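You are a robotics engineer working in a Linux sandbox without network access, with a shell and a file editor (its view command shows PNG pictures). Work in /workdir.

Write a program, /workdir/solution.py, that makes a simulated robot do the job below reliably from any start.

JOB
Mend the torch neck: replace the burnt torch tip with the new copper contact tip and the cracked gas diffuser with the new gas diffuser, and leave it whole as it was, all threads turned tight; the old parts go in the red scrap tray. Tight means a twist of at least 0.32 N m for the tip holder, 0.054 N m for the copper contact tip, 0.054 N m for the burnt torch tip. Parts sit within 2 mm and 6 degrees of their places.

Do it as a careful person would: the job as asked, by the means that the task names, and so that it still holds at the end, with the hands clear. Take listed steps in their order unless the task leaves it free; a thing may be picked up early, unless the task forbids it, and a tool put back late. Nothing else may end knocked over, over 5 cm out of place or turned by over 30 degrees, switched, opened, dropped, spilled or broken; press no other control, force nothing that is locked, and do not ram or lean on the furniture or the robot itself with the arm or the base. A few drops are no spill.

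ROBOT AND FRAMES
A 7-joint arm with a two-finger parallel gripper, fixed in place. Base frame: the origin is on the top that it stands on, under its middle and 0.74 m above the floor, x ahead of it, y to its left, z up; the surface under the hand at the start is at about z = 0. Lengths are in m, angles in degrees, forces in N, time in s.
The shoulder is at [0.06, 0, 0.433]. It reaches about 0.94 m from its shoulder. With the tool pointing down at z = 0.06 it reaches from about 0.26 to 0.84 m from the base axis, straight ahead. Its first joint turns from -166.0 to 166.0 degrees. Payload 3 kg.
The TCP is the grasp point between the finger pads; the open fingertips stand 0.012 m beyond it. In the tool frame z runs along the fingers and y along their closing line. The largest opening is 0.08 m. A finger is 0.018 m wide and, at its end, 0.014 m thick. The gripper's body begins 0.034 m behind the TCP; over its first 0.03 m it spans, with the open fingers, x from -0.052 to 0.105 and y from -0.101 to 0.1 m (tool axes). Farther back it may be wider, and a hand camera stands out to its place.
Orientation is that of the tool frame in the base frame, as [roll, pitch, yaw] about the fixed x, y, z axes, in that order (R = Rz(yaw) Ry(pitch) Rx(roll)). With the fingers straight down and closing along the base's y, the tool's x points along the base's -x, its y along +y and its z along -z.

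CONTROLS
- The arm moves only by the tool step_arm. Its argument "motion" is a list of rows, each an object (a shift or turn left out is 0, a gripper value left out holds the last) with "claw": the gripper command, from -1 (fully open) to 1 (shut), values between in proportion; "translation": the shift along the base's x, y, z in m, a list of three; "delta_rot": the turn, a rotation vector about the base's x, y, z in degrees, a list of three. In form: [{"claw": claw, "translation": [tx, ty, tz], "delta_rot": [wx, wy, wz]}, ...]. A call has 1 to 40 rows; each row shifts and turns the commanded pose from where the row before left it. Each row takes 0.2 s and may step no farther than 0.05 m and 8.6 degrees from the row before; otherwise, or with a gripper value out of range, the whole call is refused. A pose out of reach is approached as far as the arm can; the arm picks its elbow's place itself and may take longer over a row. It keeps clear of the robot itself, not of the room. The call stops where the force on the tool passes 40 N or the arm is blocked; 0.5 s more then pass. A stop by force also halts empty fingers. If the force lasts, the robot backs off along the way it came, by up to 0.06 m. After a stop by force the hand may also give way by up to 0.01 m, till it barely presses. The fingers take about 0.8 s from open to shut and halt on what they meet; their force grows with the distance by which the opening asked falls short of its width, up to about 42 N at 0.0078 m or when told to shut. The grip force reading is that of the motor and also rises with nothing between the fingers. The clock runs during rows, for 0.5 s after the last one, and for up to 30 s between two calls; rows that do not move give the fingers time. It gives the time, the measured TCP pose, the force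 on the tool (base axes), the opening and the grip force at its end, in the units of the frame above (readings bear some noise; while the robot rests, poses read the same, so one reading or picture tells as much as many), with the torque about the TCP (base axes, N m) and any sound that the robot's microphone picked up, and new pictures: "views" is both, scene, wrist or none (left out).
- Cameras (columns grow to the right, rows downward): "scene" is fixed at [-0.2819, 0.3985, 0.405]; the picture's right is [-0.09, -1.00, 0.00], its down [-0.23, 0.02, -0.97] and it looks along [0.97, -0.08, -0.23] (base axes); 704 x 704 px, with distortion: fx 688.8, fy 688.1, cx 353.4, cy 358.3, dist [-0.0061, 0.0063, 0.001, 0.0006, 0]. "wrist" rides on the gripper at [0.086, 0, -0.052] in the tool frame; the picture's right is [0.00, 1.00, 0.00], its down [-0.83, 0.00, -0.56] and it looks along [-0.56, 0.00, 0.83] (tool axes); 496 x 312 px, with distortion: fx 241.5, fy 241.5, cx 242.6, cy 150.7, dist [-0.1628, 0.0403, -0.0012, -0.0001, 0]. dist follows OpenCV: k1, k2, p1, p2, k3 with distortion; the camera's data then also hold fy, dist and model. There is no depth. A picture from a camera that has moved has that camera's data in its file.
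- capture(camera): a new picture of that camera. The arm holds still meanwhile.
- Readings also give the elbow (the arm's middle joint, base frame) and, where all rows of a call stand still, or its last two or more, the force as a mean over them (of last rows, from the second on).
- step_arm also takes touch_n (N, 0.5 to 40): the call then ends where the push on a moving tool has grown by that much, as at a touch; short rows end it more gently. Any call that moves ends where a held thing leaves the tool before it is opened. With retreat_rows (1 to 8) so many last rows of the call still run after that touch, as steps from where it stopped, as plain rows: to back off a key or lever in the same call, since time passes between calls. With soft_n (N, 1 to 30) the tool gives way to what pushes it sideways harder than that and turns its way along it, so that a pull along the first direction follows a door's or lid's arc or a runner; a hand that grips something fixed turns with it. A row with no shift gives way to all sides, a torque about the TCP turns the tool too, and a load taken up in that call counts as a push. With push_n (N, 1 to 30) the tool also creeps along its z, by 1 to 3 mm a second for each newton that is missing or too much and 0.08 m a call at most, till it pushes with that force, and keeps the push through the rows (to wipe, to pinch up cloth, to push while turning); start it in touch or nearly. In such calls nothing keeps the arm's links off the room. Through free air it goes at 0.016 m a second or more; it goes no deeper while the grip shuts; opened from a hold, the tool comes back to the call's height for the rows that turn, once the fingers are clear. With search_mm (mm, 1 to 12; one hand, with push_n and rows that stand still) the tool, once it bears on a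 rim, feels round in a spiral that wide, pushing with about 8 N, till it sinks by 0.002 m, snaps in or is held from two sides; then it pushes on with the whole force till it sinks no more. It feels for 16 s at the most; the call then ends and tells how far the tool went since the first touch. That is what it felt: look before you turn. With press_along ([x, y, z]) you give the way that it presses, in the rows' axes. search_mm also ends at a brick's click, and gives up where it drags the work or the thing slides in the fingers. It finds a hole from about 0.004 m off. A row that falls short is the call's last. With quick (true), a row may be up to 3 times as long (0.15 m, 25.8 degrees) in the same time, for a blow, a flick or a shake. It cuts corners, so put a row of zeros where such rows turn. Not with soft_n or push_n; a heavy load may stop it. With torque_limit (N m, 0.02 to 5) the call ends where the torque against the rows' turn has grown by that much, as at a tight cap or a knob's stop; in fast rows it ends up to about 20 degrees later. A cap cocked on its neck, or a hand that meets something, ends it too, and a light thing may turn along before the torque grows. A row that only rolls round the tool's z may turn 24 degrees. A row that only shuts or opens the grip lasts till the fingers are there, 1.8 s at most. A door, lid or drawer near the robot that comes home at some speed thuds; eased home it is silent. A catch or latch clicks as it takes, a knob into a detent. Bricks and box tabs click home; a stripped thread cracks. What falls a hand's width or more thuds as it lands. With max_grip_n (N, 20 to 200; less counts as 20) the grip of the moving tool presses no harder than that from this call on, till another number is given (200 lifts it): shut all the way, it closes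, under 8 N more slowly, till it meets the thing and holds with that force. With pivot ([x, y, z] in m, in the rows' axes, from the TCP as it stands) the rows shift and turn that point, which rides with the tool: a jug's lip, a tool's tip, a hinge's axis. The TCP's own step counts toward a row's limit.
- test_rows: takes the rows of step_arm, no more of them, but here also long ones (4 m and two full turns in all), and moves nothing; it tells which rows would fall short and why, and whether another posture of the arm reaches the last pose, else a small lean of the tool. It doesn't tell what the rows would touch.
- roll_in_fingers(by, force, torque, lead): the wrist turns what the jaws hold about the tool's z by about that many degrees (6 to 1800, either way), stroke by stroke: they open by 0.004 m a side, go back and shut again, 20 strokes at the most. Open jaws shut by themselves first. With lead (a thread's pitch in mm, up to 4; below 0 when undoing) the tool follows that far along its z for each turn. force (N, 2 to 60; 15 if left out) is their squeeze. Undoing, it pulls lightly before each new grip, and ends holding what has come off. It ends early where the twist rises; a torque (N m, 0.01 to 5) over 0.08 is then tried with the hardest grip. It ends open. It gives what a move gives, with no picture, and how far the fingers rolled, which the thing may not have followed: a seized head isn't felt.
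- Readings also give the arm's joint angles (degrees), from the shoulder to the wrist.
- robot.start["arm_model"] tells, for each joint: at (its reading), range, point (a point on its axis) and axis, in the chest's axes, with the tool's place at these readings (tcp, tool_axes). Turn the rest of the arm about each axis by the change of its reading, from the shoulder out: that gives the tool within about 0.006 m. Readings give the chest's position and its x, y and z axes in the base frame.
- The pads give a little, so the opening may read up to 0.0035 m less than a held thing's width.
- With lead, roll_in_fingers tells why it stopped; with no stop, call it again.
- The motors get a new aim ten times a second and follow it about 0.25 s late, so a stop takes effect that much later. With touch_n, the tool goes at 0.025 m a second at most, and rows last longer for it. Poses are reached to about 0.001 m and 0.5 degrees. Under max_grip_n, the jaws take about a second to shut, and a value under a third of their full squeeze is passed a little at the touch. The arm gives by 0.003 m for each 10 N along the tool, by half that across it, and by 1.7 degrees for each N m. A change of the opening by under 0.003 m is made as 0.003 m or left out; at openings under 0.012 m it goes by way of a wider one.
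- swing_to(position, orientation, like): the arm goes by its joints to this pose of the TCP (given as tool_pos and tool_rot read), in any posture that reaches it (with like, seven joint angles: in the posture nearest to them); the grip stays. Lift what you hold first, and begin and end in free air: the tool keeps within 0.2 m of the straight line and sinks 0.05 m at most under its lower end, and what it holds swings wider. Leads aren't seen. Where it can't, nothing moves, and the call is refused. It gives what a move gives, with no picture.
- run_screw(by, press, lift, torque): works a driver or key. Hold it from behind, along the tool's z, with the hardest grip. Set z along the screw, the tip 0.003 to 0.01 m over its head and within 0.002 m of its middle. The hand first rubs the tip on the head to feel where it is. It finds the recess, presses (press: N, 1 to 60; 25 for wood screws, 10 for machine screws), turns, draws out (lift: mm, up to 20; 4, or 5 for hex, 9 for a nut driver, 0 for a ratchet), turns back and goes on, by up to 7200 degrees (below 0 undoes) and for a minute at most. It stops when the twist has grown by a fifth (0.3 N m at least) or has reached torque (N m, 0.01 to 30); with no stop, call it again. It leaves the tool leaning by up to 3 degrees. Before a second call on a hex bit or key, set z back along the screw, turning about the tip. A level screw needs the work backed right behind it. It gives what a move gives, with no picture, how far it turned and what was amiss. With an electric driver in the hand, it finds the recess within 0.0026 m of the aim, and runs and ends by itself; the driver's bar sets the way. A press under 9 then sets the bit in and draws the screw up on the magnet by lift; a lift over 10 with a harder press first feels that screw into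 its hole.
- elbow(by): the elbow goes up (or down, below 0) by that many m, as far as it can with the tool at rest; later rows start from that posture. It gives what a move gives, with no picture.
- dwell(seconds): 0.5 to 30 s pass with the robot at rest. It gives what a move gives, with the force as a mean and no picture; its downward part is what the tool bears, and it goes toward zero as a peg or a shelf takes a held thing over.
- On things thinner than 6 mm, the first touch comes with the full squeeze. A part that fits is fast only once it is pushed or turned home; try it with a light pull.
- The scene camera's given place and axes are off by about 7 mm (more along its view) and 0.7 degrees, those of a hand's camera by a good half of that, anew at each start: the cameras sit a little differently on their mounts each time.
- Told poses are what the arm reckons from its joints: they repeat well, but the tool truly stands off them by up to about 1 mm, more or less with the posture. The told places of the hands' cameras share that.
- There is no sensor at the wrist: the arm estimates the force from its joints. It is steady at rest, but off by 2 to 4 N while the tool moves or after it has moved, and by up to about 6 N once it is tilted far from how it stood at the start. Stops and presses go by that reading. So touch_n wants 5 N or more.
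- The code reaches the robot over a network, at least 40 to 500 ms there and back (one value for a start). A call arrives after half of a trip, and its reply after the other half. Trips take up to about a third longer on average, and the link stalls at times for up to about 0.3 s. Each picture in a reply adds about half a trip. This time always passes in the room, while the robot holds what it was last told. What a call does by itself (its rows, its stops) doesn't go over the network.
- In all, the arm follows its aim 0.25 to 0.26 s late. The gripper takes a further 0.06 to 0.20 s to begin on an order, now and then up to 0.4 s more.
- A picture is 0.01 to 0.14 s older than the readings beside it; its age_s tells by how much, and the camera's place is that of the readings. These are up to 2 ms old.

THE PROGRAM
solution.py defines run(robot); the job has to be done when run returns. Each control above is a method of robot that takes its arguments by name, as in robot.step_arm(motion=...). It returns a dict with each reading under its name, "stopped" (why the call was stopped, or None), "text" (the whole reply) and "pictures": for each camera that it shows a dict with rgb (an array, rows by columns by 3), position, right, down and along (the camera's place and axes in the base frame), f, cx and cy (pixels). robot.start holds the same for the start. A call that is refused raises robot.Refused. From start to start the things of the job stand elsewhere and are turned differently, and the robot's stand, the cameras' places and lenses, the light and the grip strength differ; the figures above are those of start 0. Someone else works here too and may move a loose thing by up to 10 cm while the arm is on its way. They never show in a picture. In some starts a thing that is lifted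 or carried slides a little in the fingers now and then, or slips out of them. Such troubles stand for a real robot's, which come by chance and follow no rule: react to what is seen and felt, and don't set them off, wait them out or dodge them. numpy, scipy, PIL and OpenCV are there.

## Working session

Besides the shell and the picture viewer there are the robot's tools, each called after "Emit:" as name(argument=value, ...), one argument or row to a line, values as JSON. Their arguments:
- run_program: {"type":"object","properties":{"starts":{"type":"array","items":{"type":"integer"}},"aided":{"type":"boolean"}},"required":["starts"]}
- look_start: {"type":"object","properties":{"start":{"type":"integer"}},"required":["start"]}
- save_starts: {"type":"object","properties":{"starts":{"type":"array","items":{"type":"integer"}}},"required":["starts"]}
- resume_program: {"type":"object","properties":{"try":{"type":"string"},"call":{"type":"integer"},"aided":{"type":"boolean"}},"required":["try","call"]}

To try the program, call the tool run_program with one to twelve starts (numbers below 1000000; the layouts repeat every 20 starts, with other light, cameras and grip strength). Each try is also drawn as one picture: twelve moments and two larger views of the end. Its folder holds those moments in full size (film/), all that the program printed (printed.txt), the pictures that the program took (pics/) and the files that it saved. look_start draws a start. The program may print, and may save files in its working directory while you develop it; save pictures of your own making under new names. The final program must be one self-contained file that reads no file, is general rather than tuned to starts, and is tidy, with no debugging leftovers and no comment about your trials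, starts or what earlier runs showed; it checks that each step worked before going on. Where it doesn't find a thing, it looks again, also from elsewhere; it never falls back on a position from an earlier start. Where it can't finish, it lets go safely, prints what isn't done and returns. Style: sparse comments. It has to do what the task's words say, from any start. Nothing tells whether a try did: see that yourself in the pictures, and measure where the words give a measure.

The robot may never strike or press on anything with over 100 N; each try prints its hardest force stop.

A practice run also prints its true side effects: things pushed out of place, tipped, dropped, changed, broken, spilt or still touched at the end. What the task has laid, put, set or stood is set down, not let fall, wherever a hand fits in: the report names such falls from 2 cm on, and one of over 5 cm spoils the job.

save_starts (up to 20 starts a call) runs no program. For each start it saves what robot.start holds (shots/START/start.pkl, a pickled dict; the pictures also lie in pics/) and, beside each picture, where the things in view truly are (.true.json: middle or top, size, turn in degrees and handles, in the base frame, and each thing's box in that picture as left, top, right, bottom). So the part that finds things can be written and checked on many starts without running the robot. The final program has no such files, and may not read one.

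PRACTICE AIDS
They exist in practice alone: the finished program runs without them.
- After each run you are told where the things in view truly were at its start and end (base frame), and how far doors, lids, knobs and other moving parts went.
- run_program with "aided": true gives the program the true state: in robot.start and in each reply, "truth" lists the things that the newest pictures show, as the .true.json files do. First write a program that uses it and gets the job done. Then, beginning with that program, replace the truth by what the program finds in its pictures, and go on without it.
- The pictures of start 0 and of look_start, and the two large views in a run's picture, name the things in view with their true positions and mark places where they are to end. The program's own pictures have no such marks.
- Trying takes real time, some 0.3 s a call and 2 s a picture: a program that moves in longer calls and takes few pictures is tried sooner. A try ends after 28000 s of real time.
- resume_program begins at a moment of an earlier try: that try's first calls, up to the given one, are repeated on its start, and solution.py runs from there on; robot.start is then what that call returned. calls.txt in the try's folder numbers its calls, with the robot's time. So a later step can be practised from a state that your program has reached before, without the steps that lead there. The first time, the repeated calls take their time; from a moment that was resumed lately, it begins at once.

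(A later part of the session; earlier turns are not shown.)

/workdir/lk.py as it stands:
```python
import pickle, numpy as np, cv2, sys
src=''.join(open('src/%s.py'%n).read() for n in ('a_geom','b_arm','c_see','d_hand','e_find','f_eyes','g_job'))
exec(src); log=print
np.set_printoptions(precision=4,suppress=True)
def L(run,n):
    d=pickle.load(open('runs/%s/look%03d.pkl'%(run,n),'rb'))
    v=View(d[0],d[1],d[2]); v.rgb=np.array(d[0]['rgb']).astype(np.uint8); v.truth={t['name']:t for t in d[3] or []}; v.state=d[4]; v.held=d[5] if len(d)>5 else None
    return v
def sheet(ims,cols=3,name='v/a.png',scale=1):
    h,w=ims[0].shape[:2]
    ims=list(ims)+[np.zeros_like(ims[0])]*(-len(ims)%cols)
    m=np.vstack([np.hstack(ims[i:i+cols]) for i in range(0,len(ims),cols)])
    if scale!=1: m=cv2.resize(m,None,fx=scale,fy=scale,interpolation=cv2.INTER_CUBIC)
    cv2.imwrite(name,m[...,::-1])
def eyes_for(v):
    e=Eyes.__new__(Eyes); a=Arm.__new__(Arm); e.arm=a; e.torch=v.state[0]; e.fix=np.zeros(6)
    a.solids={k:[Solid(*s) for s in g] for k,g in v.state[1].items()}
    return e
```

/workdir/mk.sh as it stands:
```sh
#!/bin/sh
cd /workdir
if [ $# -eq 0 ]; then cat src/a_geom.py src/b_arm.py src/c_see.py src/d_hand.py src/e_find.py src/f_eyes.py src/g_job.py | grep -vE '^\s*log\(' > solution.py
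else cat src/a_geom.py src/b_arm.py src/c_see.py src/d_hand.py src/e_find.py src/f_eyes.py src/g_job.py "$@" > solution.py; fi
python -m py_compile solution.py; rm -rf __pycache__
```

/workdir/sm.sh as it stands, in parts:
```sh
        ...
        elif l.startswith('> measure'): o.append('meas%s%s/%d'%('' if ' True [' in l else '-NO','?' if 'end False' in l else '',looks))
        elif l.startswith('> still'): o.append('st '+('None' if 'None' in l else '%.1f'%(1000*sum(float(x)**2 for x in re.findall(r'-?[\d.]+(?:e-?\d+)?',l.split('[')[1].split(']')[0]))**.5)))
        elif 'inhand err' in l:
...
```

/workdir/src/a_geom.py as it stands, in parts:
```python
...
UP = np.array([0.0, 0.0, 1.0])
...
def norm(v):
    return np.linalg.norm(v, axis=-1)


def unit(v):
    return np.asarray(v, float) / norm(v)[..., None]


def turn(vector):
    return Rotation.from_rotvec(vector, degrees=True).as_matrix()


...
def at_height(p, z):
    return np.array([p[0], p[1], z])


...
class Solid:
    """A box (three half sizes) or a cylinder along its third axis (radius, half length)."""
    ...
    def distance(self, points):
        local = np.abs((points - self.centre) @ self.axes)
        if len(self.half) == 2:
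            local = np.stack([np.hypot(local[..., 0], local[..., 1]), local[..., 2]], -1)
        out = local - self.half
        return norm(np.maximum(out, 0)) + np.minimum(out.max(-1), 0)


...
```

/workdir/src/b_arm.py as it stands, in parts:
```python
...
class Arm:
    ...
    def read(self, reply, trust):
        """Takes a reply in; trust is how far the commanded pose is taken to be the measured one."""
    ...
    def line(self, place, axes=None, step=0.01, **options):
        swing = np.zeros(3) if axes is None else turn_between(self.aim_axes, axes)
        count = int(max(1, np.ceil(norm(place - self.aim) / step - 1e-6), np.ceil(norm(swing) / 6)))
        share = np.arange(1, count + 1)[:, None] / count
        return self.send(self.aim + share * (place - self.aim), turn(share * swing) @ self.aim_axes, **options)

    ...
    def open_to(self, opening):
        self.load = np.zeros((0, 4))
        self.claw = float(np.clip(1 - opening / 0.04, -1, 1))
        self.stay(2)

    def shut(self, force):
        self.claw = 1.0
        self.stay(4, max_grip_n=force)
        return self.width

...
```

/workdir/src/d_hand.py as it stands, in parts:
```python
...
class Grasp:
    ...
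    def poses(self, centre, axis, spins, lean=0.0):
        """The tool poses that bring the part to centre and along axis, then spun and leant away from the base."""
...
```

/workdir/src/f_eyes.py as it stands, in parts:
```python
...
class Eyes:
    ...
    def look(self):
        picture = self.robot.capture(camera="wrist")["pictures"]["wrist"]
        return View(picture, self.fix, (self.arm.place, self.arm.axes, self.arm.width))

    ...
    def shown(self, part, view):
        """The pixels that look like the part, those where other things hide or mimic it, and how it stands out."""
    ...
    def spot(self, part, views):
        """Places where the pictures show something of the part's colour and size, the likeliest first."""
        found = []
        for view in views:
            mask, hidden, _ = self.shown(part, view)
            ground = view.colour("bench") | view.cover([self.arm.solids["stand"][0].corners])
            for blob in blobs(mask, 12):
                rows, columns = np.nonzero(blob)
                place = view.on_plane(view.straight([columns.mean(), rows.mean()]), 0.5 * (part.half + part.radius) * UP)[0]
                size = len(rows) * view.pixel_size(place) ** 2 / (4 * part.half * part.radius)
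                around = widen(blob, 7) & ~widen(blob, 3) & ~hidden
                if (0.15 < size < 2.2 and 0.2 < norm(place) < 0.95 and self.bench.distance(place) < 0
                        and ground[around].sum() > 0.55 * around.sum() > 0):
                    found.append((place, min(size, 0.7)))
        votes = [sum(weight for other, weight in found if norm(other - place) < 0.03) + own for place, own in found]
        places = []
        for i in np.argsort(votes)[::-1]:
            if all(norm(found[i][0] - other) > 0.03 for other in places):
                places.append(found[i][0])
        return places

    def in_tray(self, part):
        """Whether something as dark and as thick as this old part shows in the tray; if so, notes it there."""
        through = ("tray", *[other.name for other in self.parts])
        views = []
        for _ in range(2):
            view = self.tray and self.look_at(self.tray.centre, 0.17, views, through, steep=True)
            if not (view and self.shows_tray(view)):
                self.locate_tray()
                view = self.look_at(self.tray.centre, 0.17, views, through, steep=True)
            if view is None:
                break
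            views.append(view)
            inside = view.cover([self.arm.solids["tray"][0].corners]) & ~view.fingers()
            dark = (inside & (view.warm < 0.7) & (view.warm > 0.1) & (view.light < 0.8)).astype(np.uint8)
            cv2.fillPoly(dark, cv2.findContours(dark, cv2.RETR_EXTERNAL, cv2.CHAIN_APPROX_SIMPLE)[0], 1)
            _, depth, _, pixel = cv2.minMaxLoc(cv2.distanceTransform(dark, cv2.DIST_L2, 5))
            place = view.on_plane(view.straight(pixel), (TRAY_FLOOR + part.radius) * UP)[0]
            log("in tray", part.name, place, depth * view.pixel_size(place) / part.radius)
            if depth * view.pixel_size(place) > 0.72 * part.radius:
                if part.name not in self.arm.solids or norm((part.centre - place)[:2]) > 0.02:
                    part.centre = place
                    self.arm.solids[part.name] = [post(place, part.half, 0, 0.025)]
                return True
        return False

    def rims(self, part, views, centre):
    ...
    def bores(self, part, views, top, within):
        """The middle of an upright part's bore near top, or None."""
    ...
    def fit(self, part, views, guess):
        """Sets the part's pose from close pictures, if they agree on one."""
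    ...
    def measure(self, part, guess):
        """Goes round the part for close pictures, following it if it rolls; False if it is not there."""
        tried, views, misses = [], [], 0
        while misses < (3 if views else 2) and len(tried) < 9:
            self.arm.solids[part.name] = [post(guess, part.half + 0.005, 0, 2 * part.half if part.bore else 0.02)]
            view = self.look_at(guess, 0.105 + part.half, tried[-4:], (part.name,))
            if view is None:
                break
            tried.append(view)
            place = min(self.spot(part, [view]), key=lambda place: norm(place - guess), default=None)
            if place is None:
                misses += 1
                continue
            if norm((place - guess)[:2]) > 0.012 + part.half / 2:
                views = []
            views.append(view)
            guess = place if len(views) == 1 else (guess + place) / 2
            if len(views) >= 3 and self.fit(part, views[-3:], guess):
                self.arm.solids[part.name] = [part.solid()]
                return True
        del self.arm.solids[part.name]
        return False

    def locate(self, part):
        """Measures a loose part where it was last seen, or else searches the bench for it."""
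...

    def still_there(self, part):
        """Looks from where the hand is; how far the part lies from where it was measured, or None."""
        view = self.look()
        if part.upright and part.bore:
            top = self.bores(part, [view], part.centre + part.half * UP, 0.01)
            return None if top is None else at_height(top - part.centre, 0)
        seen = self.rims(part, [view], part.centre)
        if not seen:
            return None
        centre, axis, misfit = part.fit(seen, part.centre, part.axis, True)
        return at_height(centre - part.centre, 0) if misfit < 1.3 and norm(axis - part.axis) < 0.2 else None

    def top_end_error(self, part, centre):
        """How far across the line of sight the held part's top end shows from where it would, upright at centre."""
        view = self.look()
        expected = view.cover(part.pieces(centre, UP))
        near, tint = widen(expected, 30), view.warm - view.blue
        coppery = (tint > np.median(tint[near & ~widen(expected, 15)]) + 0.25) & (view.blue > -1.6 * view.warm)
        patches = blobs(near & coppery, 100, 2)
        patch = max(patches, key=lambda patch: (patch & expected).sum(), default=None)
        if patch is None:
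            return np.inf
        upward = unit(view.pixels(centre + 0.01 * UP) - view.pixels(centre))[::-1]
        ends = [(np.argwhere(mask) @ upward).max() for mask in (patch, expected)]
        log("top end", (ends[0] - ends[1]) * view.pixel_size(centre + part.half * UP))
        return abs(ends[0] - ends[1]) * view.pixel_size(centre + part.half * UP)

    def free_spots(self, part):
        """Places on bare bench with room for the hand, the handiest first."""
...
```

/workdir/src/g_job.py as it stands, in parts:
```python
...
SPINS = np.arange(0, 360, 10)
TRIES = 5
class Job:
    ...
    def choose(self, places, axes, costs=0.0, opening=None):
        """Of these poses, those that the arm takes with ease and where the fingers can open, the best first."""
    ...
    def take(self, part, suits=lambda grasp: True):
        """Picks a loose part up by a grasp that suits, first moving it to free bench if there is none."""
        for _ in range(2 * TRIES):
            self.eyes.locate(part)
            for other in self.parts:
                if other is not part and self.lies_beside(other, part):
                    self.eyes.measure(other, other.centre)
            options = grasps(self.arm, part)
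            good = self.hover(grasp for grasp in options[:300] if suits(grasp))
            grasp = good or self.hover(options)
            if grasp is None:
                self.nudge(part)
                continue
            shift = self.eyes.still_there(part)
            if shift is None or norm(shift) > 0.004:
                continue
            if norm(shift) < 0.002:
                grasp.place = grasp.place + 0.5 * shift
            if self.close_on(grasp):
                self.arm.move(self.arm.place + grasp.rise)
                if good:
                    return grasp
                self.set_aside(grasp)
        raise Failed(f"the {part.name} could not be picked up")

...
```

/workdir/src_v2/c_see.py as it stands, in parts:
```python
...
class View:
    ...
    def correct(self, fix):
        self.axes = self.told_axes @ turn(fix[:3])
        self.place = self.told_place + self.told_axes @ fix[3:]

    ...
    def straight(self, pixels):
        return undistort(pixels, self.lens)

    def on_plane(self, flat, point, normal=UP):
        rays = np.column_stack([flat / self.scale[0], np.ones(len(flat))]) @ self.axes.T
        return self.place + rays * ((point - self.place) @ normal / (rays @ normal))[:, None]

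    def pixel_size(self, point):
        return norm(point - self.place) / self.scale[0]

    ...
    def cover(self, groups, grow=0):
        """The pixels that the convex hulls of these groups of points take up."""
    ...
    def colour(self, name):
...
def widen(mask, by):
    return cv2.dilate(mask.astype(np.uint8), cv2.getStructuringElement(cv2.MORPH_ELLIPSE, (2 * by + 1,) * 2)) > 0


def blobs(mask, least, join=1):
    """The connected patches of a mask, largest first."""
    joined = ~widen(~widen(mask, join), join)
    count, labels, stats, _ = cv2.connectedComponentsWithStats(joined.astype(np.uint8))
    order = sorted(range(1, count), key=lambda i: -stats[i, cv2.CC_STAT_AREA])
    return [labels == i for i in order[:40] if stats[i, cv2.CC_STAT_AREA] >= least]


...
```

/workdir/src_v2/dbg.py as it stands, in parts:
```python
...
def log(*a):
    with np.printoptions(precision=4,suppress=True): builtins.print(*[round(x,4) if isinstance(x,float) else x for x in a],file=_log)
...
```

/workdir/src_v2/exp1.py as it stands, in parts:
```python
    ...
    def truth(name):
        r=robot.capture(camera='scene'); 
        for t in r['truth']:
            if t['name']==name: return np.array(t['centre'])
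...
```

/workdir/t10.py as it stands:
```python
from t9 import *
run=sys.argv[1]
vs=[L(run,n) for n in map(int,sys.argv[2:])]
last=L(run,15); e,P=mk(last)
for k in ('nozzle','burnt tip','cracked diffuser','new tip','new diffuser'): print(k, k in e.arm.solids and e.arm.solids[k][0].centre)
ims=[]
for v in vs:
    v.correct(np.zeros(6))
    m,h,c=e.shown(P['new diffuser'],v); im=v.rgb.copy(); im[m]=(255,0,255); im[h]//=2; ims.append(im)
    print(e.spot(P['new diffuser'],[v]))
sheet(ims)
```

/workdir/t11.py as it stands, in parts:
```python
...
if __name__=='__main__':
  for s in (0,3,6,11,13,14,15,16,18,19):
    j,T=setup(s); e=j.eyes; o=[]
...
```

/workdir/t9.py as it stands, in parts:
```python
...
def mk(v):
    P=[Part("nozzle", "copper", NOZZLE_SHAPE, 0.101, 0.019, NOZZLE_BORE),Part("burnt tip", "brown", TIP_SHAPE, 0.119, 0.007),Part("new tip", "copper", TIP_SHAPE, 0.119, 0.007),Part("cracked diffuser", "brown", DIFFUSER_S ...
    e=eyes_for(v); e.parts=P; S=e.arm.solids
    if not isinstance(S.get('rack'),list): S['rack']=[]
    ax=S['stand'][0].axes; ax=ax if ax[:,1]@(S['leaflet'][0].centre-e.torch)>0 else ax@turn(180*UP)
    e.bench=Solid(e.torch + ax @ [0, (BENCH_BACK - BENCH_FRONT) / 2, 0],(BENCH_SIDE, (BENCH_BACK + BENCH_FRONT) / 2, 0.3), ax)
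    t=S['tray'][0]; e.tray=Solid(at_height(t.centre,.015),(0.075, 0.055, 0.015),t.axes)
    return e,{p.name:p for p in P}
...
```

View /workdir/v/a.png

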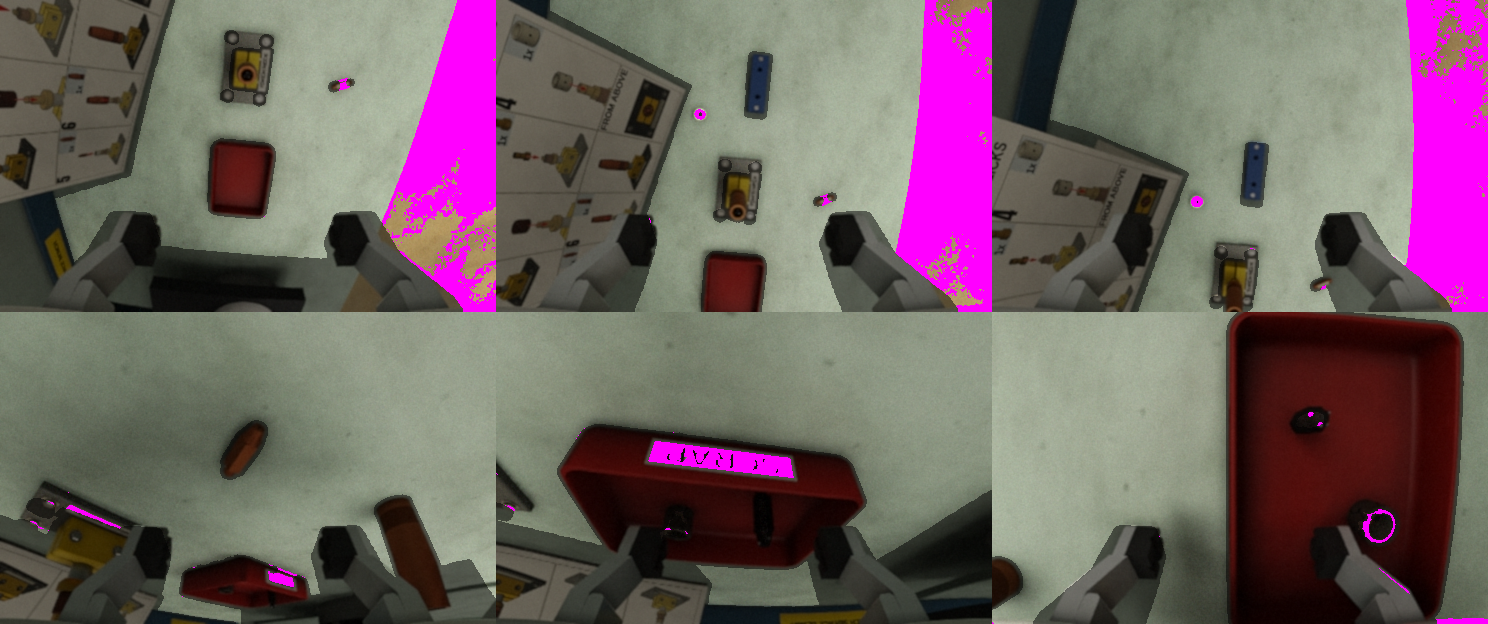

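```bash
cd /workdir && cat > t14.py <<'EOF'
from t9 import *
import glob,os
rows=[]
for run in sorted(glob.glob('runs/019_*')+glob.glob('runs/02*')):
    run=run[5:]; N=len(glob.glob('runs/%s/look*.pkl'%run))
    if N<20: continue
    last=L(run,16); e,P=mk(last); p=P['new diffuser']; T=None
    txt=open('runs/%s/log.txt'%run).read()
    for n in list(range(2,5))+list(range(17,min(N,26))):
        v=L(run,n)
        if n<5: v.correct(last.told_axes.T@np.zeros(3) @ np.zeros((3,6)) + pickle.load(open('runs/%s/look016.pkl'%run,'rb'))[1])
        else: e.arm.solids={k:[Solid(*s) for s in g] for k,g in v.state[1].items()}
        t=v.truth.get('new gas diffuser'); c=np.array(t['centre']) if t else np.array([9,9,9])
        mask,hidden,_=e.shown(p,v); ground=v.colour("bench") | v.cover([e.arm.solids["stand"][0].corners])
        for blob in blobs(mask,12):
            r,cc=np.nonzero(blob); place=v.on_plane(v.straight([cc.mean(), r.mean()]), 0.01*UP)[0]
            size=len(r)*v.pixel_size(place)**2/(4*p.half*p.radius); ring=widen(blob,7)&~widen(blob,3); around=ring&~hidden
            if 0.15<size<2.2 and 0.2<norm(place)<.95 and e.bench.distance(place)<0 and ground[around].sum()>.55*around.sum()>0:
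                ext=np.sqrt(np.linalg.eigvalsh(np.cov(np.stack([r,cc]))))*v.pixel_size(place)
                rows.append((norm(place-c)<.015,size,np.percentile(v.tan[widen(blob,2)],90),np.percentile(v.light[blob],75)/np.median(v.light[around]),around.sum()/ring.sum(),1000*ext[0],1000*ext[1]))
R=np.array(rows); np.set_printoptions(precision=2)
print('true',(R[:,0]==1).sum()); print(np.percentile(R[R[:,0]==1,1:],[0,5,50,95,100],axis=0)); print('false'); print(R[R[:,0]==0,1:])
EOF
python t14.py
```

```text
true 98
[[0.57 0.08 1.02 0.78 4.62 4.81]
 [0.74 0.1  1.2  0.98 5.32 5.9 ]
 [1.05 0.15 1.63 1.   5.72 6.94]
 [1.33 0.18 2.31 1.   6.24 7.41]
 [2.17 0.2  2.63 1.   7.35 9.93]]
false
[[ 0.19  0.08  2.31  0.57  2.75 10.04]
 [ 1.81  0.08  1.33  0.47  6.2  10.95]
 [ 1.25  0.34  0.91  0.49  2.81 15.97]
 [ 0.15  0.33  0.99  0.47  0.54 13.39]
 [ 1.49  0.3   1.52  0.43  2.72 20.62]
 [ 1.64  0.32  0.85  0.9   3.38 16.96]
 [ 0.18  0.3   0.95  0.72  0.98  6.3 ]
 [ 1.64  0.38  0.92  0.86  2.51 33.53]
 [ 1.67  0.24  1.4   0.43  2.84 19.77]
 [ 0.24  0.24  1.08  0.44  1.61  5.87]
 [ 0.42  0.29  0.88  0.5   1.36 10.35]
 [ 1.33  0.16  1.3   0.42  4.12 12.93]
 [ 0.93  0.14  1.49  0.49  2.85 11.92]
 [ 0.48  0.08  1.2   0.99  3.58  4.75]
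 [ 0.19  0.24  0.93  0.46  1.58  4.11]
 [ 0.35  0.38  0.9   0.64  3.22  7.76]
 [ 1.39  0.26  1.56  0.43  2.52 20.41]
 [ 1.45  0.22  1.26  0.44  2.77 18.12]
 [ 0.85  0.19  1.1   0.47  2.45 12.24]
 [ 0.17  0.36  0.82  0.53  1.05  9.52]
 [ 0.43  0.1   2.91  0.88  2.35  7.22]
 [ 0.96  0.31  0.55  0.43  2.65 15.03]
 [ 0.55  0.23  0.58  0.56  3.66  7.45]
 [ 1.78  0.34  0.72  0.56  5.35 12.68]
 [ 0.49  0.08  1.21  0.97  3.54  4.78]
 [ 0.23  0.18  1.    0.76  1.43  5.38]
 [ 0.17  0.24  1.32  0.5   0.39 26.6 ]
 [ 0.5   0.08  0.92  1.    1.   16.3 ]
 [ 0.21  0.1   0.86  0.49  1.65  4.34]
 [ 0.56  0.1   1.24  1.    1.19 16.08]
 [ 2.    0.39  0.87  0.6   2.35 40.09]
 [ 0.26  0.14  0.73  0.76  1.04  8.14]
 [ 0.77  0.27  1.23  0.75  4.73  6.28]
 [ 0.61  0.28  1.22  0.48  4.43  6.32]
 [ 0.22  0.22  1.1   0.32  1.63  4.65]
 [ 0.16  0.25  0.76  0.53  1.12  8.59]
 [ 0.26  0.11  0.82  0.61  1.33  7.16]
 [ 1.24  0.13  0.83  1.    1.72 24.42]
 [ 1.    0.08  0.87  0.89  1.58 21.7 ]
 [ 1.39  0.33  0.96  0.34  5.53 10.3 ]
 [ 0.6   0.16  1.48  0.75  1.45 13.77]
 [ 1.    0.18  0.79  0.86  1.94 16.83]
 [ 0.16  0.09  1.06  0.63  0.88  6.5 ]
 [ 0.51  0.1   0.78  1.    1.3  13.39]
 [ 0.15  0.21  1.03  0.44  1.24  4.29]
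 [ 0.67  0.1   0.83  0.8   1.58 15.03]
 [ 0.24  0.15  1.01  0.7   1.13  7.17]
 [ 0.66  0.1   0.81  0.71  1.53 15.52]
 [ 0.89  0.08  0.79  0.82  2.08 14.3 ]
 [ 0.45  0.08  2.71  0.89  1.8  12.84]
 [ 0.78  0.07  0.93  0.78  2.43 13.42]
 [ 1.11  0.24  1.37  0.01  2.92 12.93]
 [ 0.83  0.08  1.21  0.85  1.72 15.89]
 [ 0.78  0.07  1.28  0.73  2.47 13.25]
 [ 0.17  0.39  0.87  0.77  1.75  3.68]
 [ 0.47  0.08  1.23  0.63  3.49  5.23]
 [ 1.32  0.31  1.49  0.43  2.6  19.68]
 [ 0.21  0.38  0.66  0.55  1.24  6.08]]
```

```bash
cd /workdir && python - <<'EOF'
p='src/f_eyes.py'; s=open(p).read()
a=s.index("            for blob in blobs(mask, 12):"); b=s.index("        votes = [")
s=s[:a]+'''            for blob in blobs(mask, 12):
                pixels = np.argwhere(blob)[:, ::-1]
                place = view.on_plane(view.straight(pixels.mean(0)), 0.5 * (part.half + part.radius) * UP)[0]
                size = len(pixels) * view.pixel_size(place) ** 2 / (4 * part.half * part.radius)
                narrow, wide = np.sqrt(np.abs(np.linalg.eigvalsh(np.cov(pixels.T)))) * view.pixel_size(place)
                shapely = narrow > 0.35 * part.radius and wide < 0.8 * np.hypot(part.half, part.radius)
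                pale = np.percentile(view.tan[widen(blob, 2)], 90) < 0.24
                around = widen(blob, 7) & ~widen(blob, 3) & ~hidden
                if (0.15 < size < 2.3 and (shapely or part.colour == "copper") and (pale or part.colour != "white")
                        and 0.2 < norm(place) < 0.95 and self.bench.distance(place) < 0
                        and ground[around].sum() > 0.55 * around.sum() > 0):
                    found.append((place, min(size, 0.7)))
'''+s[b:]
s=s.replace('''            if place is None:
                misses += 1
''','''            if place is None or norm(place - guess) > 0.16:
                misses += 1
''')
open(p,'w').write(s)
EOF
python t9.py 2>&1 | grep -E "spots|NO FIT"; python t10.py 021_start30 2 3 4 19 20 21 | tail -6; sed -i 's/for s in (0,3,6,11,13,14,15,16,18,19):/for s in sorted(D):/' t11.py; python t11.py | cut -c1-16 | tr '\n' ' '
```

```text
  spots [[], [445, 0, 505], [1], [2]]
  spots [[], [0], [1], [0]]
  spots [[4], [4], [4], []]
  spots [[3], [3], [1], [2]]
  spots [[1], [0], [1], [0]]
  spots [[3], [7], [5]]
  spots [[5], [9], [4], [6]]
  spots [[2], [0], [0]]
[]
[array([0.7351, 0.1291, 0.01  ])]
[array([0.737 , 0.1294, 0.01  ])]
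[]
[]
[]
0 [4, 0] 150 [16 1 [2, 52] 170 [1 2 [4, 1] 145 [10 3 [2, 1] 137 [39 4 [0, 0] 123 [38 5 [1, 1] 164 [28 6 [3, 1] 149 [25 7 [4, 2] 181 [12 8 [9, 1] 99 [141 9 [5, 2] 135 [27 10 [11, 1] 133 [ 11 [7, 1] 157 [9 12 [3, 1] 147 [2 13 [72, 1] 129 [ 14 [3, 2] 179 [2 15 [2, 1] 175 [1 16 [6, 2] 152 [2 17 [1, 2] 127 [1 18 [2, 0] 161 [1 19 [2, 0] 197 [2 
```

```bash
cd /workdir && python - <<'EOF'
p='src/f_eyes.py'; s=open(p).read()
a=s.index("                shapely = narrow"); b=s.index("                    found.append((place, min(size")
s=s[:a]+'''                if part.colour == "white" and (narrow < 0.35 * part.radius
                                               or np.percentile(view.tan[widen(blob, 2)], 90) > 0.24):
                    continue
                around = widen(blob, 7) & ~widen(blob, 3) & ~hidden
                if (0.15 < size < 2.3 and wide < 0.9 * np.hypot(part.half, part.radius) and 0.2 < norm(place) < 0.95
                        and self.bench.distance(place) < 0 and ground[around].sum() > 0.55 * around.sum() > 0):
'''+s[b:]
open(p,'w').write(s)
EOF
python t9.py 2>&1 | grep -E "spots|NO FIT"
cat > src/inj.py <<'EOF'


INJECT={'burnt tip':[0.5],'cracked diffuser':[0.4],'new diffuser':[0.6],'new tip':[0.5]}
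_send=Arm.send
def send(self,places,axes,trust=0.4,**o):
    j=_job[0]; f=sys._getframe(1); names=[]
    while f: names.append(f.f_code.co_name); f=f.f_back
    if self.holding and names[:4]==['travel','go','go_first','carry'] and INJECT.get(j.grasp.part.name):
        share=INJECT[j.grasp.part.name].pop(0)+0.5*(np.random.default_rng(int(1e4*abs(self.place[0]))+_calls[0]).random()-.5)
        k=max(1,int(round(len(places)*share)))
        _send(self,places[:k],axes[:k],trust)
        log('INJECT',j.grasp.part.name,self.place)
        _send(self,[self.aim],[turn([4,3,0])@self.aim_axes],trust)
        self.load=self.load[:0]; self.claw=0.1
        _send(self,[self.aim+[0,0,.0001]]*3,[turn([4*i,3*i,0])@self.aim_axes for i in (1,2,3)],trust); self.shut(200)
        raise Dropped
    return _send(self,places,axes,trust,**o)
Arm.send=send
EOF
./mk.sh src/dbg.py src/inj.py
```

```text
  spots [[], [445, 0, 505], [1], [2]]
  spots [[1], [0], [1], [0]]
  spots [[4], [4], [4], [1]]
  spots [[3], [3], [1], [2]]
  spots [[1], [0], [1], [0]]
  spots [[3], [7], [5]]
  spots [[5], [9], [4], [6]]
  spots [[2], [0], [0]]
```

Emit:
run_program(
  starts=[40,42,47,49],
  aided=true,
)

```text
start 40: the program ran to its end; ended at 923 s after 387 calls; force stops 0; side effects: none; picture: runs/022_start40/film.png
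truly, at the start (base frame, m): new gas diffuser middle [0.492, 0.162, 0.01], turned -93.0 degrees; copper contact tip middle [0.448, 0.183, 0.006], turned -113.0 degrees; copper torch nozzle middle [0.495, 0.283, 0.101], turned -135.0 degrees; scrap top [0.636, 0.438, 0.004], turned -135.0 degrees; torch leaflet middle [0.616, 0.027, 0.133], turned -144.0 degrees
truly, at the end (base frame, m): neck insulator middle [0.495, 0.283, 0.07], turned -135.0 degrees; new gas diffuser middle [0.338, 0.336, 0.01], turned 179.0 degrees; tip holder middle [0.495, 0.283, 0.093], turned -135.0 degrees; copper contact tip middle [0.448, 0.183, 0.006], turned 67.0 degrees; copper torch nozzle middle [0.315, 0.342, 0.039], turned -45.0 degrees; burnt torch tip middle [0.628, 0.405, 0.01], turned -149.0 degrees; cracked gas diffuser middle [0.647, 0.476, 0.014], turned -136.0 degrees; scrap top [0.637, 0.439, 0.004], turned -135.0 degrees; red scrap tray middle [0.637, 0.439, 0.015], turned -135.0 degrees; torch leaflet middle [0.616, 0.027, 0.133], turned -144.0 degrees
The burnt tip slipped from the fingers.
The cracked diffuser slipped from the fingers.
The new diffuser slipped from the fingers.
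Stopping: the new diffuser could not be picked up.
Not done: put the new diffuser on; screw the new tip in; press the nozzle back on.

start 42: the program ran to its end; ended at 692 s after 234 calls; force stops 0; side effects: none; picture: runs/022_start42/film.png
truly, at the start (base frame, m): new gas diffuser middle [0.43, 0.607, 0.01], turned -55.0 degrees; copper contact tip middle [0.502, 0.455, 0.006], turned 14.0 degrees; copper torch nozzle middle [0.353, 0.495, 0.101], turned 45.0 degrees; burnt torch tip middle [0.353, 0.495, 0.119], turned 45.0 degrees; scrap top [0.212, 0.339, 0.004], turned 45.0 degrees; red scrap tray middle [0.212, 0.339, 0.015], turned 45.0 degrees
truly, at the end (base frame, m): neck insulator middle [0.353, 0.495, 0.07], turned 45.0 degrees; new gas diffuser middle [0.437, 0.779, 0.01], turned 112.0 degrees; tip holder middle [0.353, 0.495, 0.093], turned 45.0 degrees; copper contact tip middle [0.502, 0.455, 0.006], turned 14.0 degrees; copper torch nozzle middle [0.436, 0.274, 0.039], turned 95.0 degrees; burnt torch tip middle [0.209, 0.307, 0.023], turned 91.0 degrees; cracked gas diffuser middle [0.217, 0.371, 0.014], turned 139.0 degrees; scrap top [0.212, 0.339, 0.004], turned 45.0 degrees; torch leaflet middle [0.113, 0.694, 0.133], turned 49.0 degrees
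The burnt tip slipped from the fingers.
The cracked diffuser slipped from the fingers.
The new diffuser slipped from the fingers.
Stopping: the new diffuser lies where the hand cannot get at it.
Not done: put the new diffuser on; screw the new tip in; press the nozzle back on.

start 47: the program ran to its end; ended at 941 s after 343 calls; force stops 0; side effects: none; picture: runs/022_start47/film.png
truly, at the start (base frame, m): new gas diffuser middle [0.746, 0.221, 0.01], turned 9.0 degrees; copper contact tip middle [0.44, 0.229, 0.006], turned 36.0 degrees; copper torch nozzle middle [0.6, 0.15, 0.101], turned 0.0 degrees; scrap top [0.39, 0.14, 0.004], turned 0.0 degrees; red scrap tray middle [0.39, 0.14, 0.015], turned 0.0 degrees
truly, at the end (base frame, m): copper contact tip middle [0.6, 0.15, 0.119], turned -67.0 degrees; copper torch nozzle middle [0.601, 0.15, 0.101], turned 51.0 degrees; burnt torch tip middle [0.367, 0.12, 0.01], turned 10.0 degrees; cracked gas diffuser middle [0.415, 0.159, 0.014], turned 16.0 degrees; scrap top [0.39, 0.138, 0.004], turned -1.0 degrees; red scrap tray middle [0.39, 0.138, 0.015], turned -1.0 degrees; torch leaflet middle [0.706, 0.408, 0.133], turned 7.0 degrees
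The burnt tip slipped from the fingers.
The cracked diffuser slipped from the fingers.
The new diffuser slipped from the fingers.
The new tip slipped from the fingers.
The torch neck is mended.

start 49: the program ran to its end; ended at 972 s after 334 calls; force stops 0; side effects: none; picture: runs/022_start49/film.png
truly, at the start (base frame, m): new gas diffuser middle [0.582, 0.573, 0.01], turned -89.0 degrees; copper contact tip middle [0.27, 0.589, 0.006], turned 176.0 degrees; copper torch nozzle middle [0.353, 0.495, 0.101], turned 45.0 degrees; scrap top [0.212, 0.339, 0.004], turned 45.0 degrees
truly, at the end (base frame, m): copper contact tip middle [0.353, 0.495, 0.119], turned 21.0 degrees; copper torch nozzle middle [0.354, 0.496, 0.101], turned 96.0 degrees; burnt torch tip middle [0.227, 0.355, 0.01], turned 82.0 degrees; cracked gas diffuser middle [0.207, 0.306, 0.014], turned 74.0 degrees; scrap top [0.212, 0.34, 0.004], turned 45.0 degrees; red scrap tray middle [0.212, 0.34, 0.015], turned 45.0 degrees; torch leaflet middle [0.058, 0.601, 0.133], turned 52.0 degrees
The burnt tip slipped from the fingers.
The cracked diffuser slipped from the fingers.
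The new diffuser slipped from the fingers.
The new tip slipped from the fingers.
The torch neck is mended.
```

```bash
cd /workdir && ./sm.sh runs/022_start* | sed -E 's/\[[^]]*\]//g'; for r in 40 42; do echo; awk '/INJECT new diffuser/,0' runs/022_start$r/log.txt | grep -E "TRUE DIF|measure|hover|^fit|still|close_on>shut|nudge" | cut -c1-180 | head -24; done
```

```text
022_start40 cal 10 0.22 #remove_n #scrap -900 -580 **INJECT burnt tip  !thud.65 **DROPPED burnt tip tray 0.00 tray 0.00 meas?/4 st 0.3 tray 0.91 #scrap **INJECT cracked diffuser  !thud.119 **DROPPED cracked diffuser tray 0.48 tray 0.45 meas/4 st 0.3 tray 1.03 #tighten_ 1T 
 fit_diff meas/3 meas/3 st 0.9 **INJECT new diffuser  !thud.193 **DROPPED new diffuser meas/6 meas/3 st None meas/3 meas/3 st None meas/3 meas/3 st None meas/3 meas/3 st None meas/3 meas/3 st None meas/3 meas/3 st None meas/3 meas/3 st None meas/3 meas/3 st None meas/3 meas/3 st None meas/3 meas/3 st None
022_start42 cal 10 0.24 #remove_n #scrap -900 -620 **INJECT burnt tip  !thud.68 **DROPPED burnt tip tray 0.00 tray 0.00 meas?/4 st 0.4 tray 0.82 #scrap **INJECT cracked diffuser  !thud.118 **DROPPED cracked diffuser tray 0.43 tray 0.43 meas/4 st 0.5 tray 1.01 #tighten_ 1T 
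 fit_diff meas/3 st 1.1 **INJECT new diffuser  !thud.182 **DROPPED new diffuser meas/4 !nudge>shut.195 meas/3 !nudge>shut.215 meas/3 !nudge>shut.232
022_start47 !swing.10 cal 10 0.28 #remove_n #scrap -900 -620 **INJECT burnt tip  !thud.64 **DROPPED burnt tip tray 0.00 tray 0.00 meas-NO/3 meas/5 st 0.9 tray 0.91 #scrap **INJECT cracked diffuser  **DROPPED cracked diffuser tray 0.50 tray 0.45 meas/4 meas/3 st 0.8 tray 0.96 #tighten_ 31T 
 fit_diff meas/3 st 0.7 SLIDE DIF  **DROPPED new diffuser meas/4 st 0.4 m -0.5 a -0.5 f 0.8 #fit_tip meas/3 st 0.3 **INJECT new tip  !thud.254 **DROPPED new tip meas/4 st 0.3 m 0.5 a 0.5 900 588T 22T f 0.7 #fit_nozz meas/3 st 0.2 m 7.6 a 7.6 f 0.5
022_start49 cal 10 0.25 #remove_n #scrap -900 -620 **INJECT burnt tip  !thud.62 **DROPPED burnt tip tray 0.00 tray 0.00 meas?/4 st 0.7 tray 0.78 #scrap **INJECT cracked diffuser  !thud.112 **DROPPED cracked diffuser tray 0.44 tray 0.43 meas/6 st 0.4 tray 1.05 #tighten_ 42T 
 fit_diff meas/3 st 0.6 **INJECT new diffuser  !thud.184 **DROPPED new diffuser meas/4 st 0.8 m 10.4 a 0.1 f 0.3 #fit_tip meas/3 st 0.2 **INJECT new tip  **DROPPED new tip meas/4 st 0.4 m 0.4 a 0.4 900 634T 2T f 0.5 #fit_nozz meas/3 st 0.5 m 7.7 a 7.7 f 0.5

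     TRUE DIF [0.491, 0.162, 0.123] yaw -93.0 tilt 5 inhand err [-1.4  0.5  0.1]
     TRUE DIF [0.339, 0.334, 0.012] yaw 177.0 tilt 169
     TRUE DIF [0.338, 0.336, 0.01] yaw 179.0 tilt 180
 > measure new diffuser True [0.3377 0.3352 0.0095] [0. 0. 1.] end True 18.4s
 > measure nozzle True [0.3142 0.342  0.039 ] [0. 0. 1.] end True 12.0s
  .219 take>hover>open_to t 552.9 [0.3234, 0.3486, 0.1196] [180, 0, 0] F [-1.2, 0.9, 0.0] w 0.0348
  .220 take>hover>go>travel t 559.9 [0.3364, 0.3345, 0.0466] [-180, -20, 165] F [-0.6, 0.2, 0.9] w 0.0348
 > hover new diffuser off [-0.0021 -0.      0.0056] along [ 0.342   0.     -0.9397] open 0.035 5.5s
 > still_there None 1.8s
 > measure new diffuser True [0.3377 0.3355 0.0096] [0. 0. 1.] end True 14.1s
 > measure nozzle True [0.3141 0.342  0.039 ] [0. 0. 1.] end True 11.9s
  .237 take>hover>open_to t 590.7 [0.3231, 0.3477, 0.1193] [-180, 0, 0] F [-0.6, 0.6, 0.2] w 0.0348
  .238 take>hover>go>travel t 597.9 [0.3376, 0.336, 0.0464] [-180, -20, 165] F [-1.3, 0.8, -0.3] w 0.0348
 > hover new diffuser off [-0.0021 -0.      0.0056] along [ 0.342   0.     -0.9397] open 0.035 6.0s
 > still_there None 1.2s
 > measure new diffuser True [0.3377 0.3356 0.0095] [0. 0. 1.] end True 17.3s
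 > measure nozzle True [0.3141 0.3419 0.039 ] [0. 0. 1.] end True 14.4s
  .255 take>hover>open_to t 629.9 [0.3235, 0.3472, 0.1189] [180, 0, 0] F [-1.0, 0.5, 0.5] w 0.0348
  .256 take>hover>go>travel t 637.1 [0.3387, 0.336, 0.0456] [-180, -20, 165] F [0.0, 0.5, 1.0] w 0.0348
 > hover new diffuser off [-0.0021 -0.      0.0056] along [ 0.342   0.     -0.9397] open 0.035 8.7s
 > still_there None 1.2s
 > measure new diffuser True [0.3374 0.3358 0.0095] [0. 0. 1.] end True 16.9s
 > measure nozzle True [0.3142 0.342  0.039 ] [0. 0. 1.] end True 11.8s
  .273 take>hover>open_to t 667.9 [0.3224, 0.3479, 0.1187] [180, 0, 0] F [0.3, 1.2, 0.8] w 0.0348

     TRUE DIF [0.429, 0.607, 0.137] yaw -56.0 tilt 5 inhand err [0.4 0.1 0.6]
     TRUE DIF [0.406, 0.772, 0.01] yaw 84.0 tilt 180
 > measure new diffuser True [0.4062 0.7727 0.0095] [0. 0. 1.] end True 15.1s
 > hover None 0.0s
 > hover None 0.0s
  .195 mount>take>nudge>shut t 515.6 [0.4128, 0.7292, 0.1028] [-180, 15, -80] F [-0.1, -1.4, -0.3] w 0.0
  .196 mount>take>nudge>go>travel t 550.8 [0.3766, 0.7796, 0.0389] [-161, -32, 54] F [1.4, -3.0, -0.5] w 0.0
  .197 ffuser>mount>take>nudge>go t 552.2 [0.3764, 0.7795, 0.0387] [-161, -32, 54] F [0.1, -1.5, -0.8] w 0.0 out of reach, approached as far as the arm can: row 1
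  .198 take>nudge>descend>settle t 553.2 [0.3752, 0.7799, 0.0389] [-161, -32, 54] F [1.3, -2.1, -0.3] w 0.0
  .199 mount>take>nudge>descend t 554.5 [0.3741, 0.7798, 0.0257] [-161, -32, 54] F [1.3, -1.2, -0.1] w 0.0
  .200 take>nudge>descend>settle t 555.5 [0.3741, 0.7798, 0.0257] [-161, -32, 54] F [1.3, -1.3, -0.3] w 0.0
  .201 take>nudge>descend>settle t 556.6 [0.3741, 0.7798, 0.0257] [-161, -32, 54] F [1.3, -1.2, -0.2] w 0.0
  .202 take>nudge>descend>settle t 557.6 [0.3751, 0.78, 0.0258] [-161, -32, 54] F [3.2, -2.4, 0.5] w 0.0
  .203 take>nudge>descend>settle t 558.6 [0.3753, 0.78, 0.0259] [-161, -32, 54] F [3.3, -2.5, 0.5] w 0.0
  .204 mount>take>nudge>descend t 560.8 [0.3745, 0.7799, 0.0199] [-161, -32, 54] F [0.8, -1.4, -1.1] w 0.0
  .205 _diffuser>mount>take>nudge t 565.0 [0.41, 0.7442, 0.0196] [-161, -32, 54] F [-0.1, -2.0, -0.4] w 0.0
     TRUE DIF [0.425, 0.768, 0.01] yaw 95.0 tilt 180
  .206 mount>take>nudge>move t 566.4 [0.4072, 0.7459, 0.0394] [-161, -32, 54] F [1.5, -0.9, 2.1] w 0.0
 > measure new diffuser True [0.4253 0.7685 0.0095] [0. 0. 1.] end True 15.9s
 > hover None 0.0s
 > hover None 0.0s
  .215 mount>take>nudge>shut t 586.6 [0.3913, 0.7393, 0.1028] [-180, 15, -140] F [0.0, -1.8, 1.5] w 0.0
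  .216 mount>take>nudge>go>travel t 625.6 [0.3937, 0.7489, 0.3274] [179, -36, 63] F [1.2, -1.6, -0.1] w 0.0
  .217 mount>take>nudge>go>travel t 628.0 [0.3938, 0.7489, 0.0382] [179, -36, 63] F [1.1, -1.6, 3.3] w 0.0
```

```bash
cd /workdir && python - <<'EOF'
from lk import *
import glob
ims=[]
for run in ('022_start42','022_start49'):
  got={}
  for n in range(17,len(glob.glob('runs/%s/look*.pkl'%run))+1):
    v=L(run,n); t=v.truth.get('new gas diffuser')
    if t and norm(v.place-t['centre'])<.135 and t['centre'][2]<.02 and norm(v.pixels(np.array(t['centre']))-v.middle)<90:
        k=int(round(t['tilt']/90)); got.setdefault(k,[])
        if len(got[k])<3:
            c=v.pixels(np.array(t['centre'])); im=cv2.resize(cv2.getRectSubPix(v.rgb,(72,72),tuple(map(float,c))),None,fx=3.4,fy=3.4,interpolation=cv2.INTER_CUBIC)
            cv2.putText(im,'tilt %d'%t['tilt'],(3,16),0,.6,(255,255,0),2); got[k].append(im)
  ims+=[i for k in got for i in got[k]]
sheet(ims,6)
EOF
grep "TRUE DIF" runs/022_start49/log.txt | tail -1; grep "TRUE DIF" runs/022_start47/log.txt | tail -1
```

```text
     TRUE DIF [0.353, 0.495, 0.097] yaw -90.0 tilt 0 inhand err [-0.1  0.3 -0.4]
     TRUE DIF [0.6, 0.15, 0.097] yaw -3.0 tilt 0
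```

View /workdir/v/a.png

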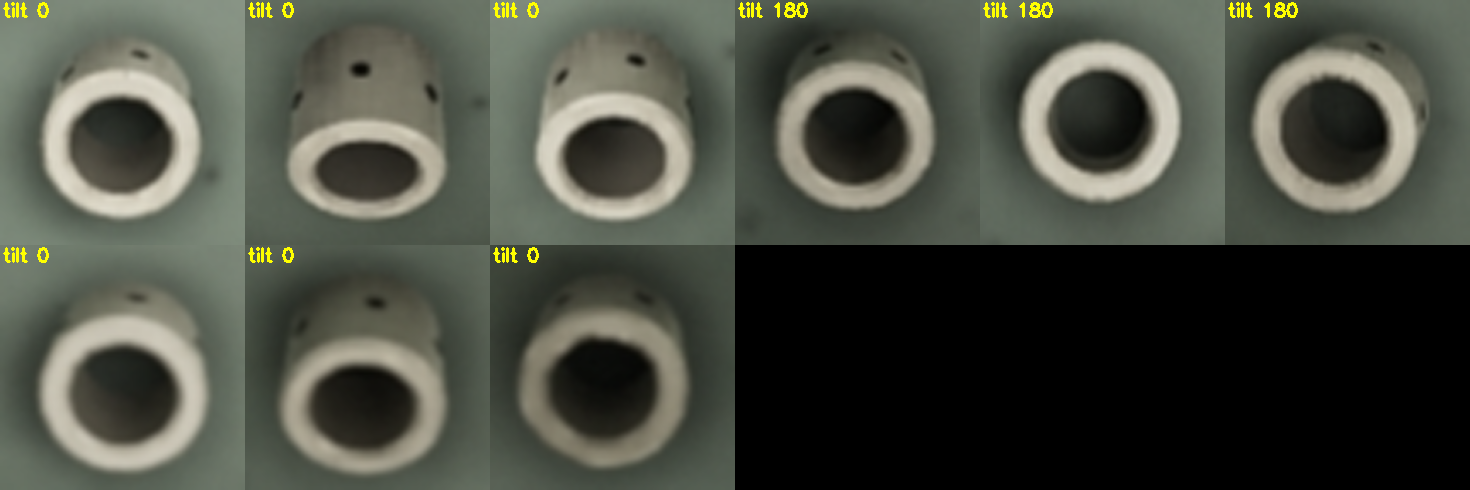

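```bash
cd /workdir && python - <<'EOF'
p='src/g_job.py'; s=open(p).read()
s=s.replace('''        for _ in range(2 * TRIES):
            self.eyes.locate(part)
''','''        before = np.inf
        for _ in range(2 * TRIES):
            self.eyes.locate(part)
            confirmed, before = norm(part.centre - before) < 0.002, part.centre
''')
s=s.replace('''            if shift is None or norm(shift) > 0.004:
                continue
            if norm(shift) < 0.002:
                grasp.place = grasp.place + 0.5 * shift
''','''            if norm(shift) > 0.004 and not confirmed:
                continue
            if norm(shift) < 0.002:
                grasp.place = grasp.place + 0.5 * shift
''')
open(p,'w').write(s)
p='src/f_eyes.py'; s=open(p).read()
a=s.index("    def still_there("); b=s.index("    def top_end_error(")
s=s[:a]+'''    def still_there(self, part):
        """Looks from where the hand is; how far the part lies from where it was measured (endless if unseen)."""
        view, unseen = self.look(), np.full(3, np.inf)
        if part.upright and part.bore:
            top = self.bores(part, [view], part.centre + part.half * UP, 0.01)
            return unseen if top is None else at_height(top - part.centre, 0)
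        seen = self.rims(part, [view], part.centre)
        if not seen:
            return unseen
        centre, axis, misfit = part.fit(seen, part.centre, part.axis, True)
        return at_height(centre - part.centre, 0) if misfit < 1.3 and norm(axis - part.axis) < 0.2 else unseen

'''+s[b:]
s=s.replace("if depth * view.pixel_size(place) > 0.72 * part.radius:","if depth * view.pixel_size(place) > part.radius - 0.0027:")
open(p,'w').write(s)
s=open('sm.sh').read().replace("'None' if 'None' in l","'None' if 'None' in l or 'inf' in l"); open('sm.sh','w').write(s)
EOF
cat > src/inj2.py <<'EOF'


INJECT={'cracked diffuser':1,'new diffuser':1}
_carry=Job.carry
def carry(self,poses,above):
    a=self.arm
    if a.holding and INJECT.pop(self.grasp.part.name,0):
        g=self.grasp; c=self.eyes.free_spots(g.part)[3]
        pl,ax=g.poses(c+0.045*UP,unit(g.axes[:,0]+0.35*UP),SPINS)
        pl,ax=_carry(self,self.choose(pl,ax) or self.choose(pl+0.03*UP,ax),0.02); a.line(pl)
        log('INJECT',g.part.name)
        a.open_to(0.04); a.shut(200)
        raise Dropped
    return _carry(self,poses,above)
Job.carry=carry
_steps=Job.steps
Job.steps=lambda self:_steps(self)[:5]
EOF
./mk.sh src/dbg.py src/inj2.py
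```

```text
(no output)
```

Emit:
run_program(
  starts=[45,50,55],
  aided=true,
)

```text
start 45: the program ran to its end; ended at 529 s after 193 calls; force stops 0; side effects: none; picture: runs/023_start45/film.png
truly, at the start (base frame, m): new gas diffuser middle [0.602, 0.168, 0.01], turned 14.0 degrees; copper contact tip middle [0.723, 0.327, 0.006], turned -103.0 degrees; copper torch nozzle middle [0.5, 0.2, 0.101], turned 0.0 degrees; burnt torch tip middle [0.5, 0.2, 0.119], turned 0.0 degrees; scrap top [0.29, 0.19, 0.004], turned 0.0 degrees
truly, at the end (base frame, m): neck insulator middle [0.5, 0.2, 0.07], turned 0.0 degrees; new gas diffuser middle [0.5, 0.2, 0.097], turned 55.0 degrees; tip holder middle [0.5, 0.2, 0.093], turned 0.0 degrees; copper contact tip middle [0.723, 0.327, 0.006], turned -103.0 degrees; copper torch nozzle middle [0.44, 0.021, 0.039], turned 60.0 degrees; burnt torch tip middle [0.315, 0.211, 0.023], turned -90.0 degrees; cracked gas diffuser middle [0.314, 0.16, 0.014], turned -130.0 degrees; scrap top [0.29, 0.19, 0.004], turned 0.0 degrees; torch leaflet middle [0.364, 0.434, 0.133], turned 10.0 degrees; red scrap tray middle [0.29, 0.19, 0.015], turned 0.0 degrees
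Trying again: there was no clear way for the hand.
Trying again: there was no clear way for the hand.
The torch neck is mended.

start 50: the program ran to its end; ended at 497 s after 207 calls; force stops 0; side effects: none; picture: runs/023_start50/film.png
truly, at the start (base frame, m): new gas diffuser middle [0.734, 0.131, 0.01], turned -143.0 degrees; copper contact tip middle [0.593, -0.122, 0.006], turned 114.0 degrees; copper torch nozzle middle [0.6, 0.05, 0.101], turned 0.0 degrees; burnt torch tip middle [0.6, 0.05, 0.119], turned 0.0 degrees; scrap top [0.39, 0.04, 0.004], turned 0.0 degrees; red scrap tray middle [0.39, 0.04, 0.015], turned 0.0 degrees; torch leaflet middle [0.605, 0.317, 0.133], turned -17.0 degrees
truly, at the end (base frame, m): neck insulator middle [0.6, 0.05, 0.07], turned 0.0 degrees; new gas diffuser middle [0.6, 0.049, 0.097], turned 137.0 degrees; tip holder middle [0.6, 0.05, 0.093], turned 0.0 degrees; copper contact tip middle [0.593, -0.122, 0.006], turned 114.0 degrees; copper torch nozzle middle [0.46, -0.15, 0.039], turned 60.0 degrees; burnt torch tip middle [0.361, 0.021, 0.023], turned 101.0 degrees; cracked gas diffuser middle [0.412, 0.061, 0.014], turned 109.0 degrees; scrap top [0.388, 0.04, 0.004], turned 0.0 degrees; torch leaflet middle [0.605, 0.317, 0.133], turned -17.0 degrees; red scrap tray middle [0.388, 0.04, 0.015], turned 0.0 degrees
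Trying again: there was no clear way for the hand.
Trying again: there was no clear way for the hand.
The torch neck is mended.

start 55: the program ran to its end; ended at 522 s after 225 calls; force stops 0; side effects: none; picture: runs/023_start55/film.png
truly, at the start (base frame, m): new gas diffuser middle [0.682, 0.202, 0.01], turned -35.0 degrees; copper contact tip middle [0.496, 0.186, 0.011], turned -139.0 degrees; copper torch nozzle middle [0.566, 0.212, 0.101], turned -135.0 degrees; scrap top [0.707, 0.368, 0.004], turned -135.0 degrees
truly, at the end (base frame, m): neck insulator middle [0.566, 0.212, 0.07], turned -135.0 degrees; new gas diffuser middle [0.566, 0.212, 0.097], turned 77.0 degrees; tip holder middle [0.566, 0.212, 0.093], turned -135.0 degrees; copper contact tip middle [0.496, 0.186, 0.011], turned -139.0 degrees; copper torch nozzle middle [0.406, 0.292, 0.039], turned -55.0 degrees; burnt torch tip middle [0.704, 0.339, 0.023], turned -36.0 degrees; cracked gas diffuser middle [0.712, 0.402, 0.014], turned -125.0 degrees; scrap top [0.708, 0.368, 0.004], turned -135.0 degrees; torch leaflet middle [0.798, 0.064, 0.133], turned -143.0 degrees; red scrap tray middle [0.708, 0.368, 0.015], turned -135.0 degrees
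Trying again: there was no clear way for the hand.
Trying again: there was no clear way for the hand.
The torch neck is mended.
```

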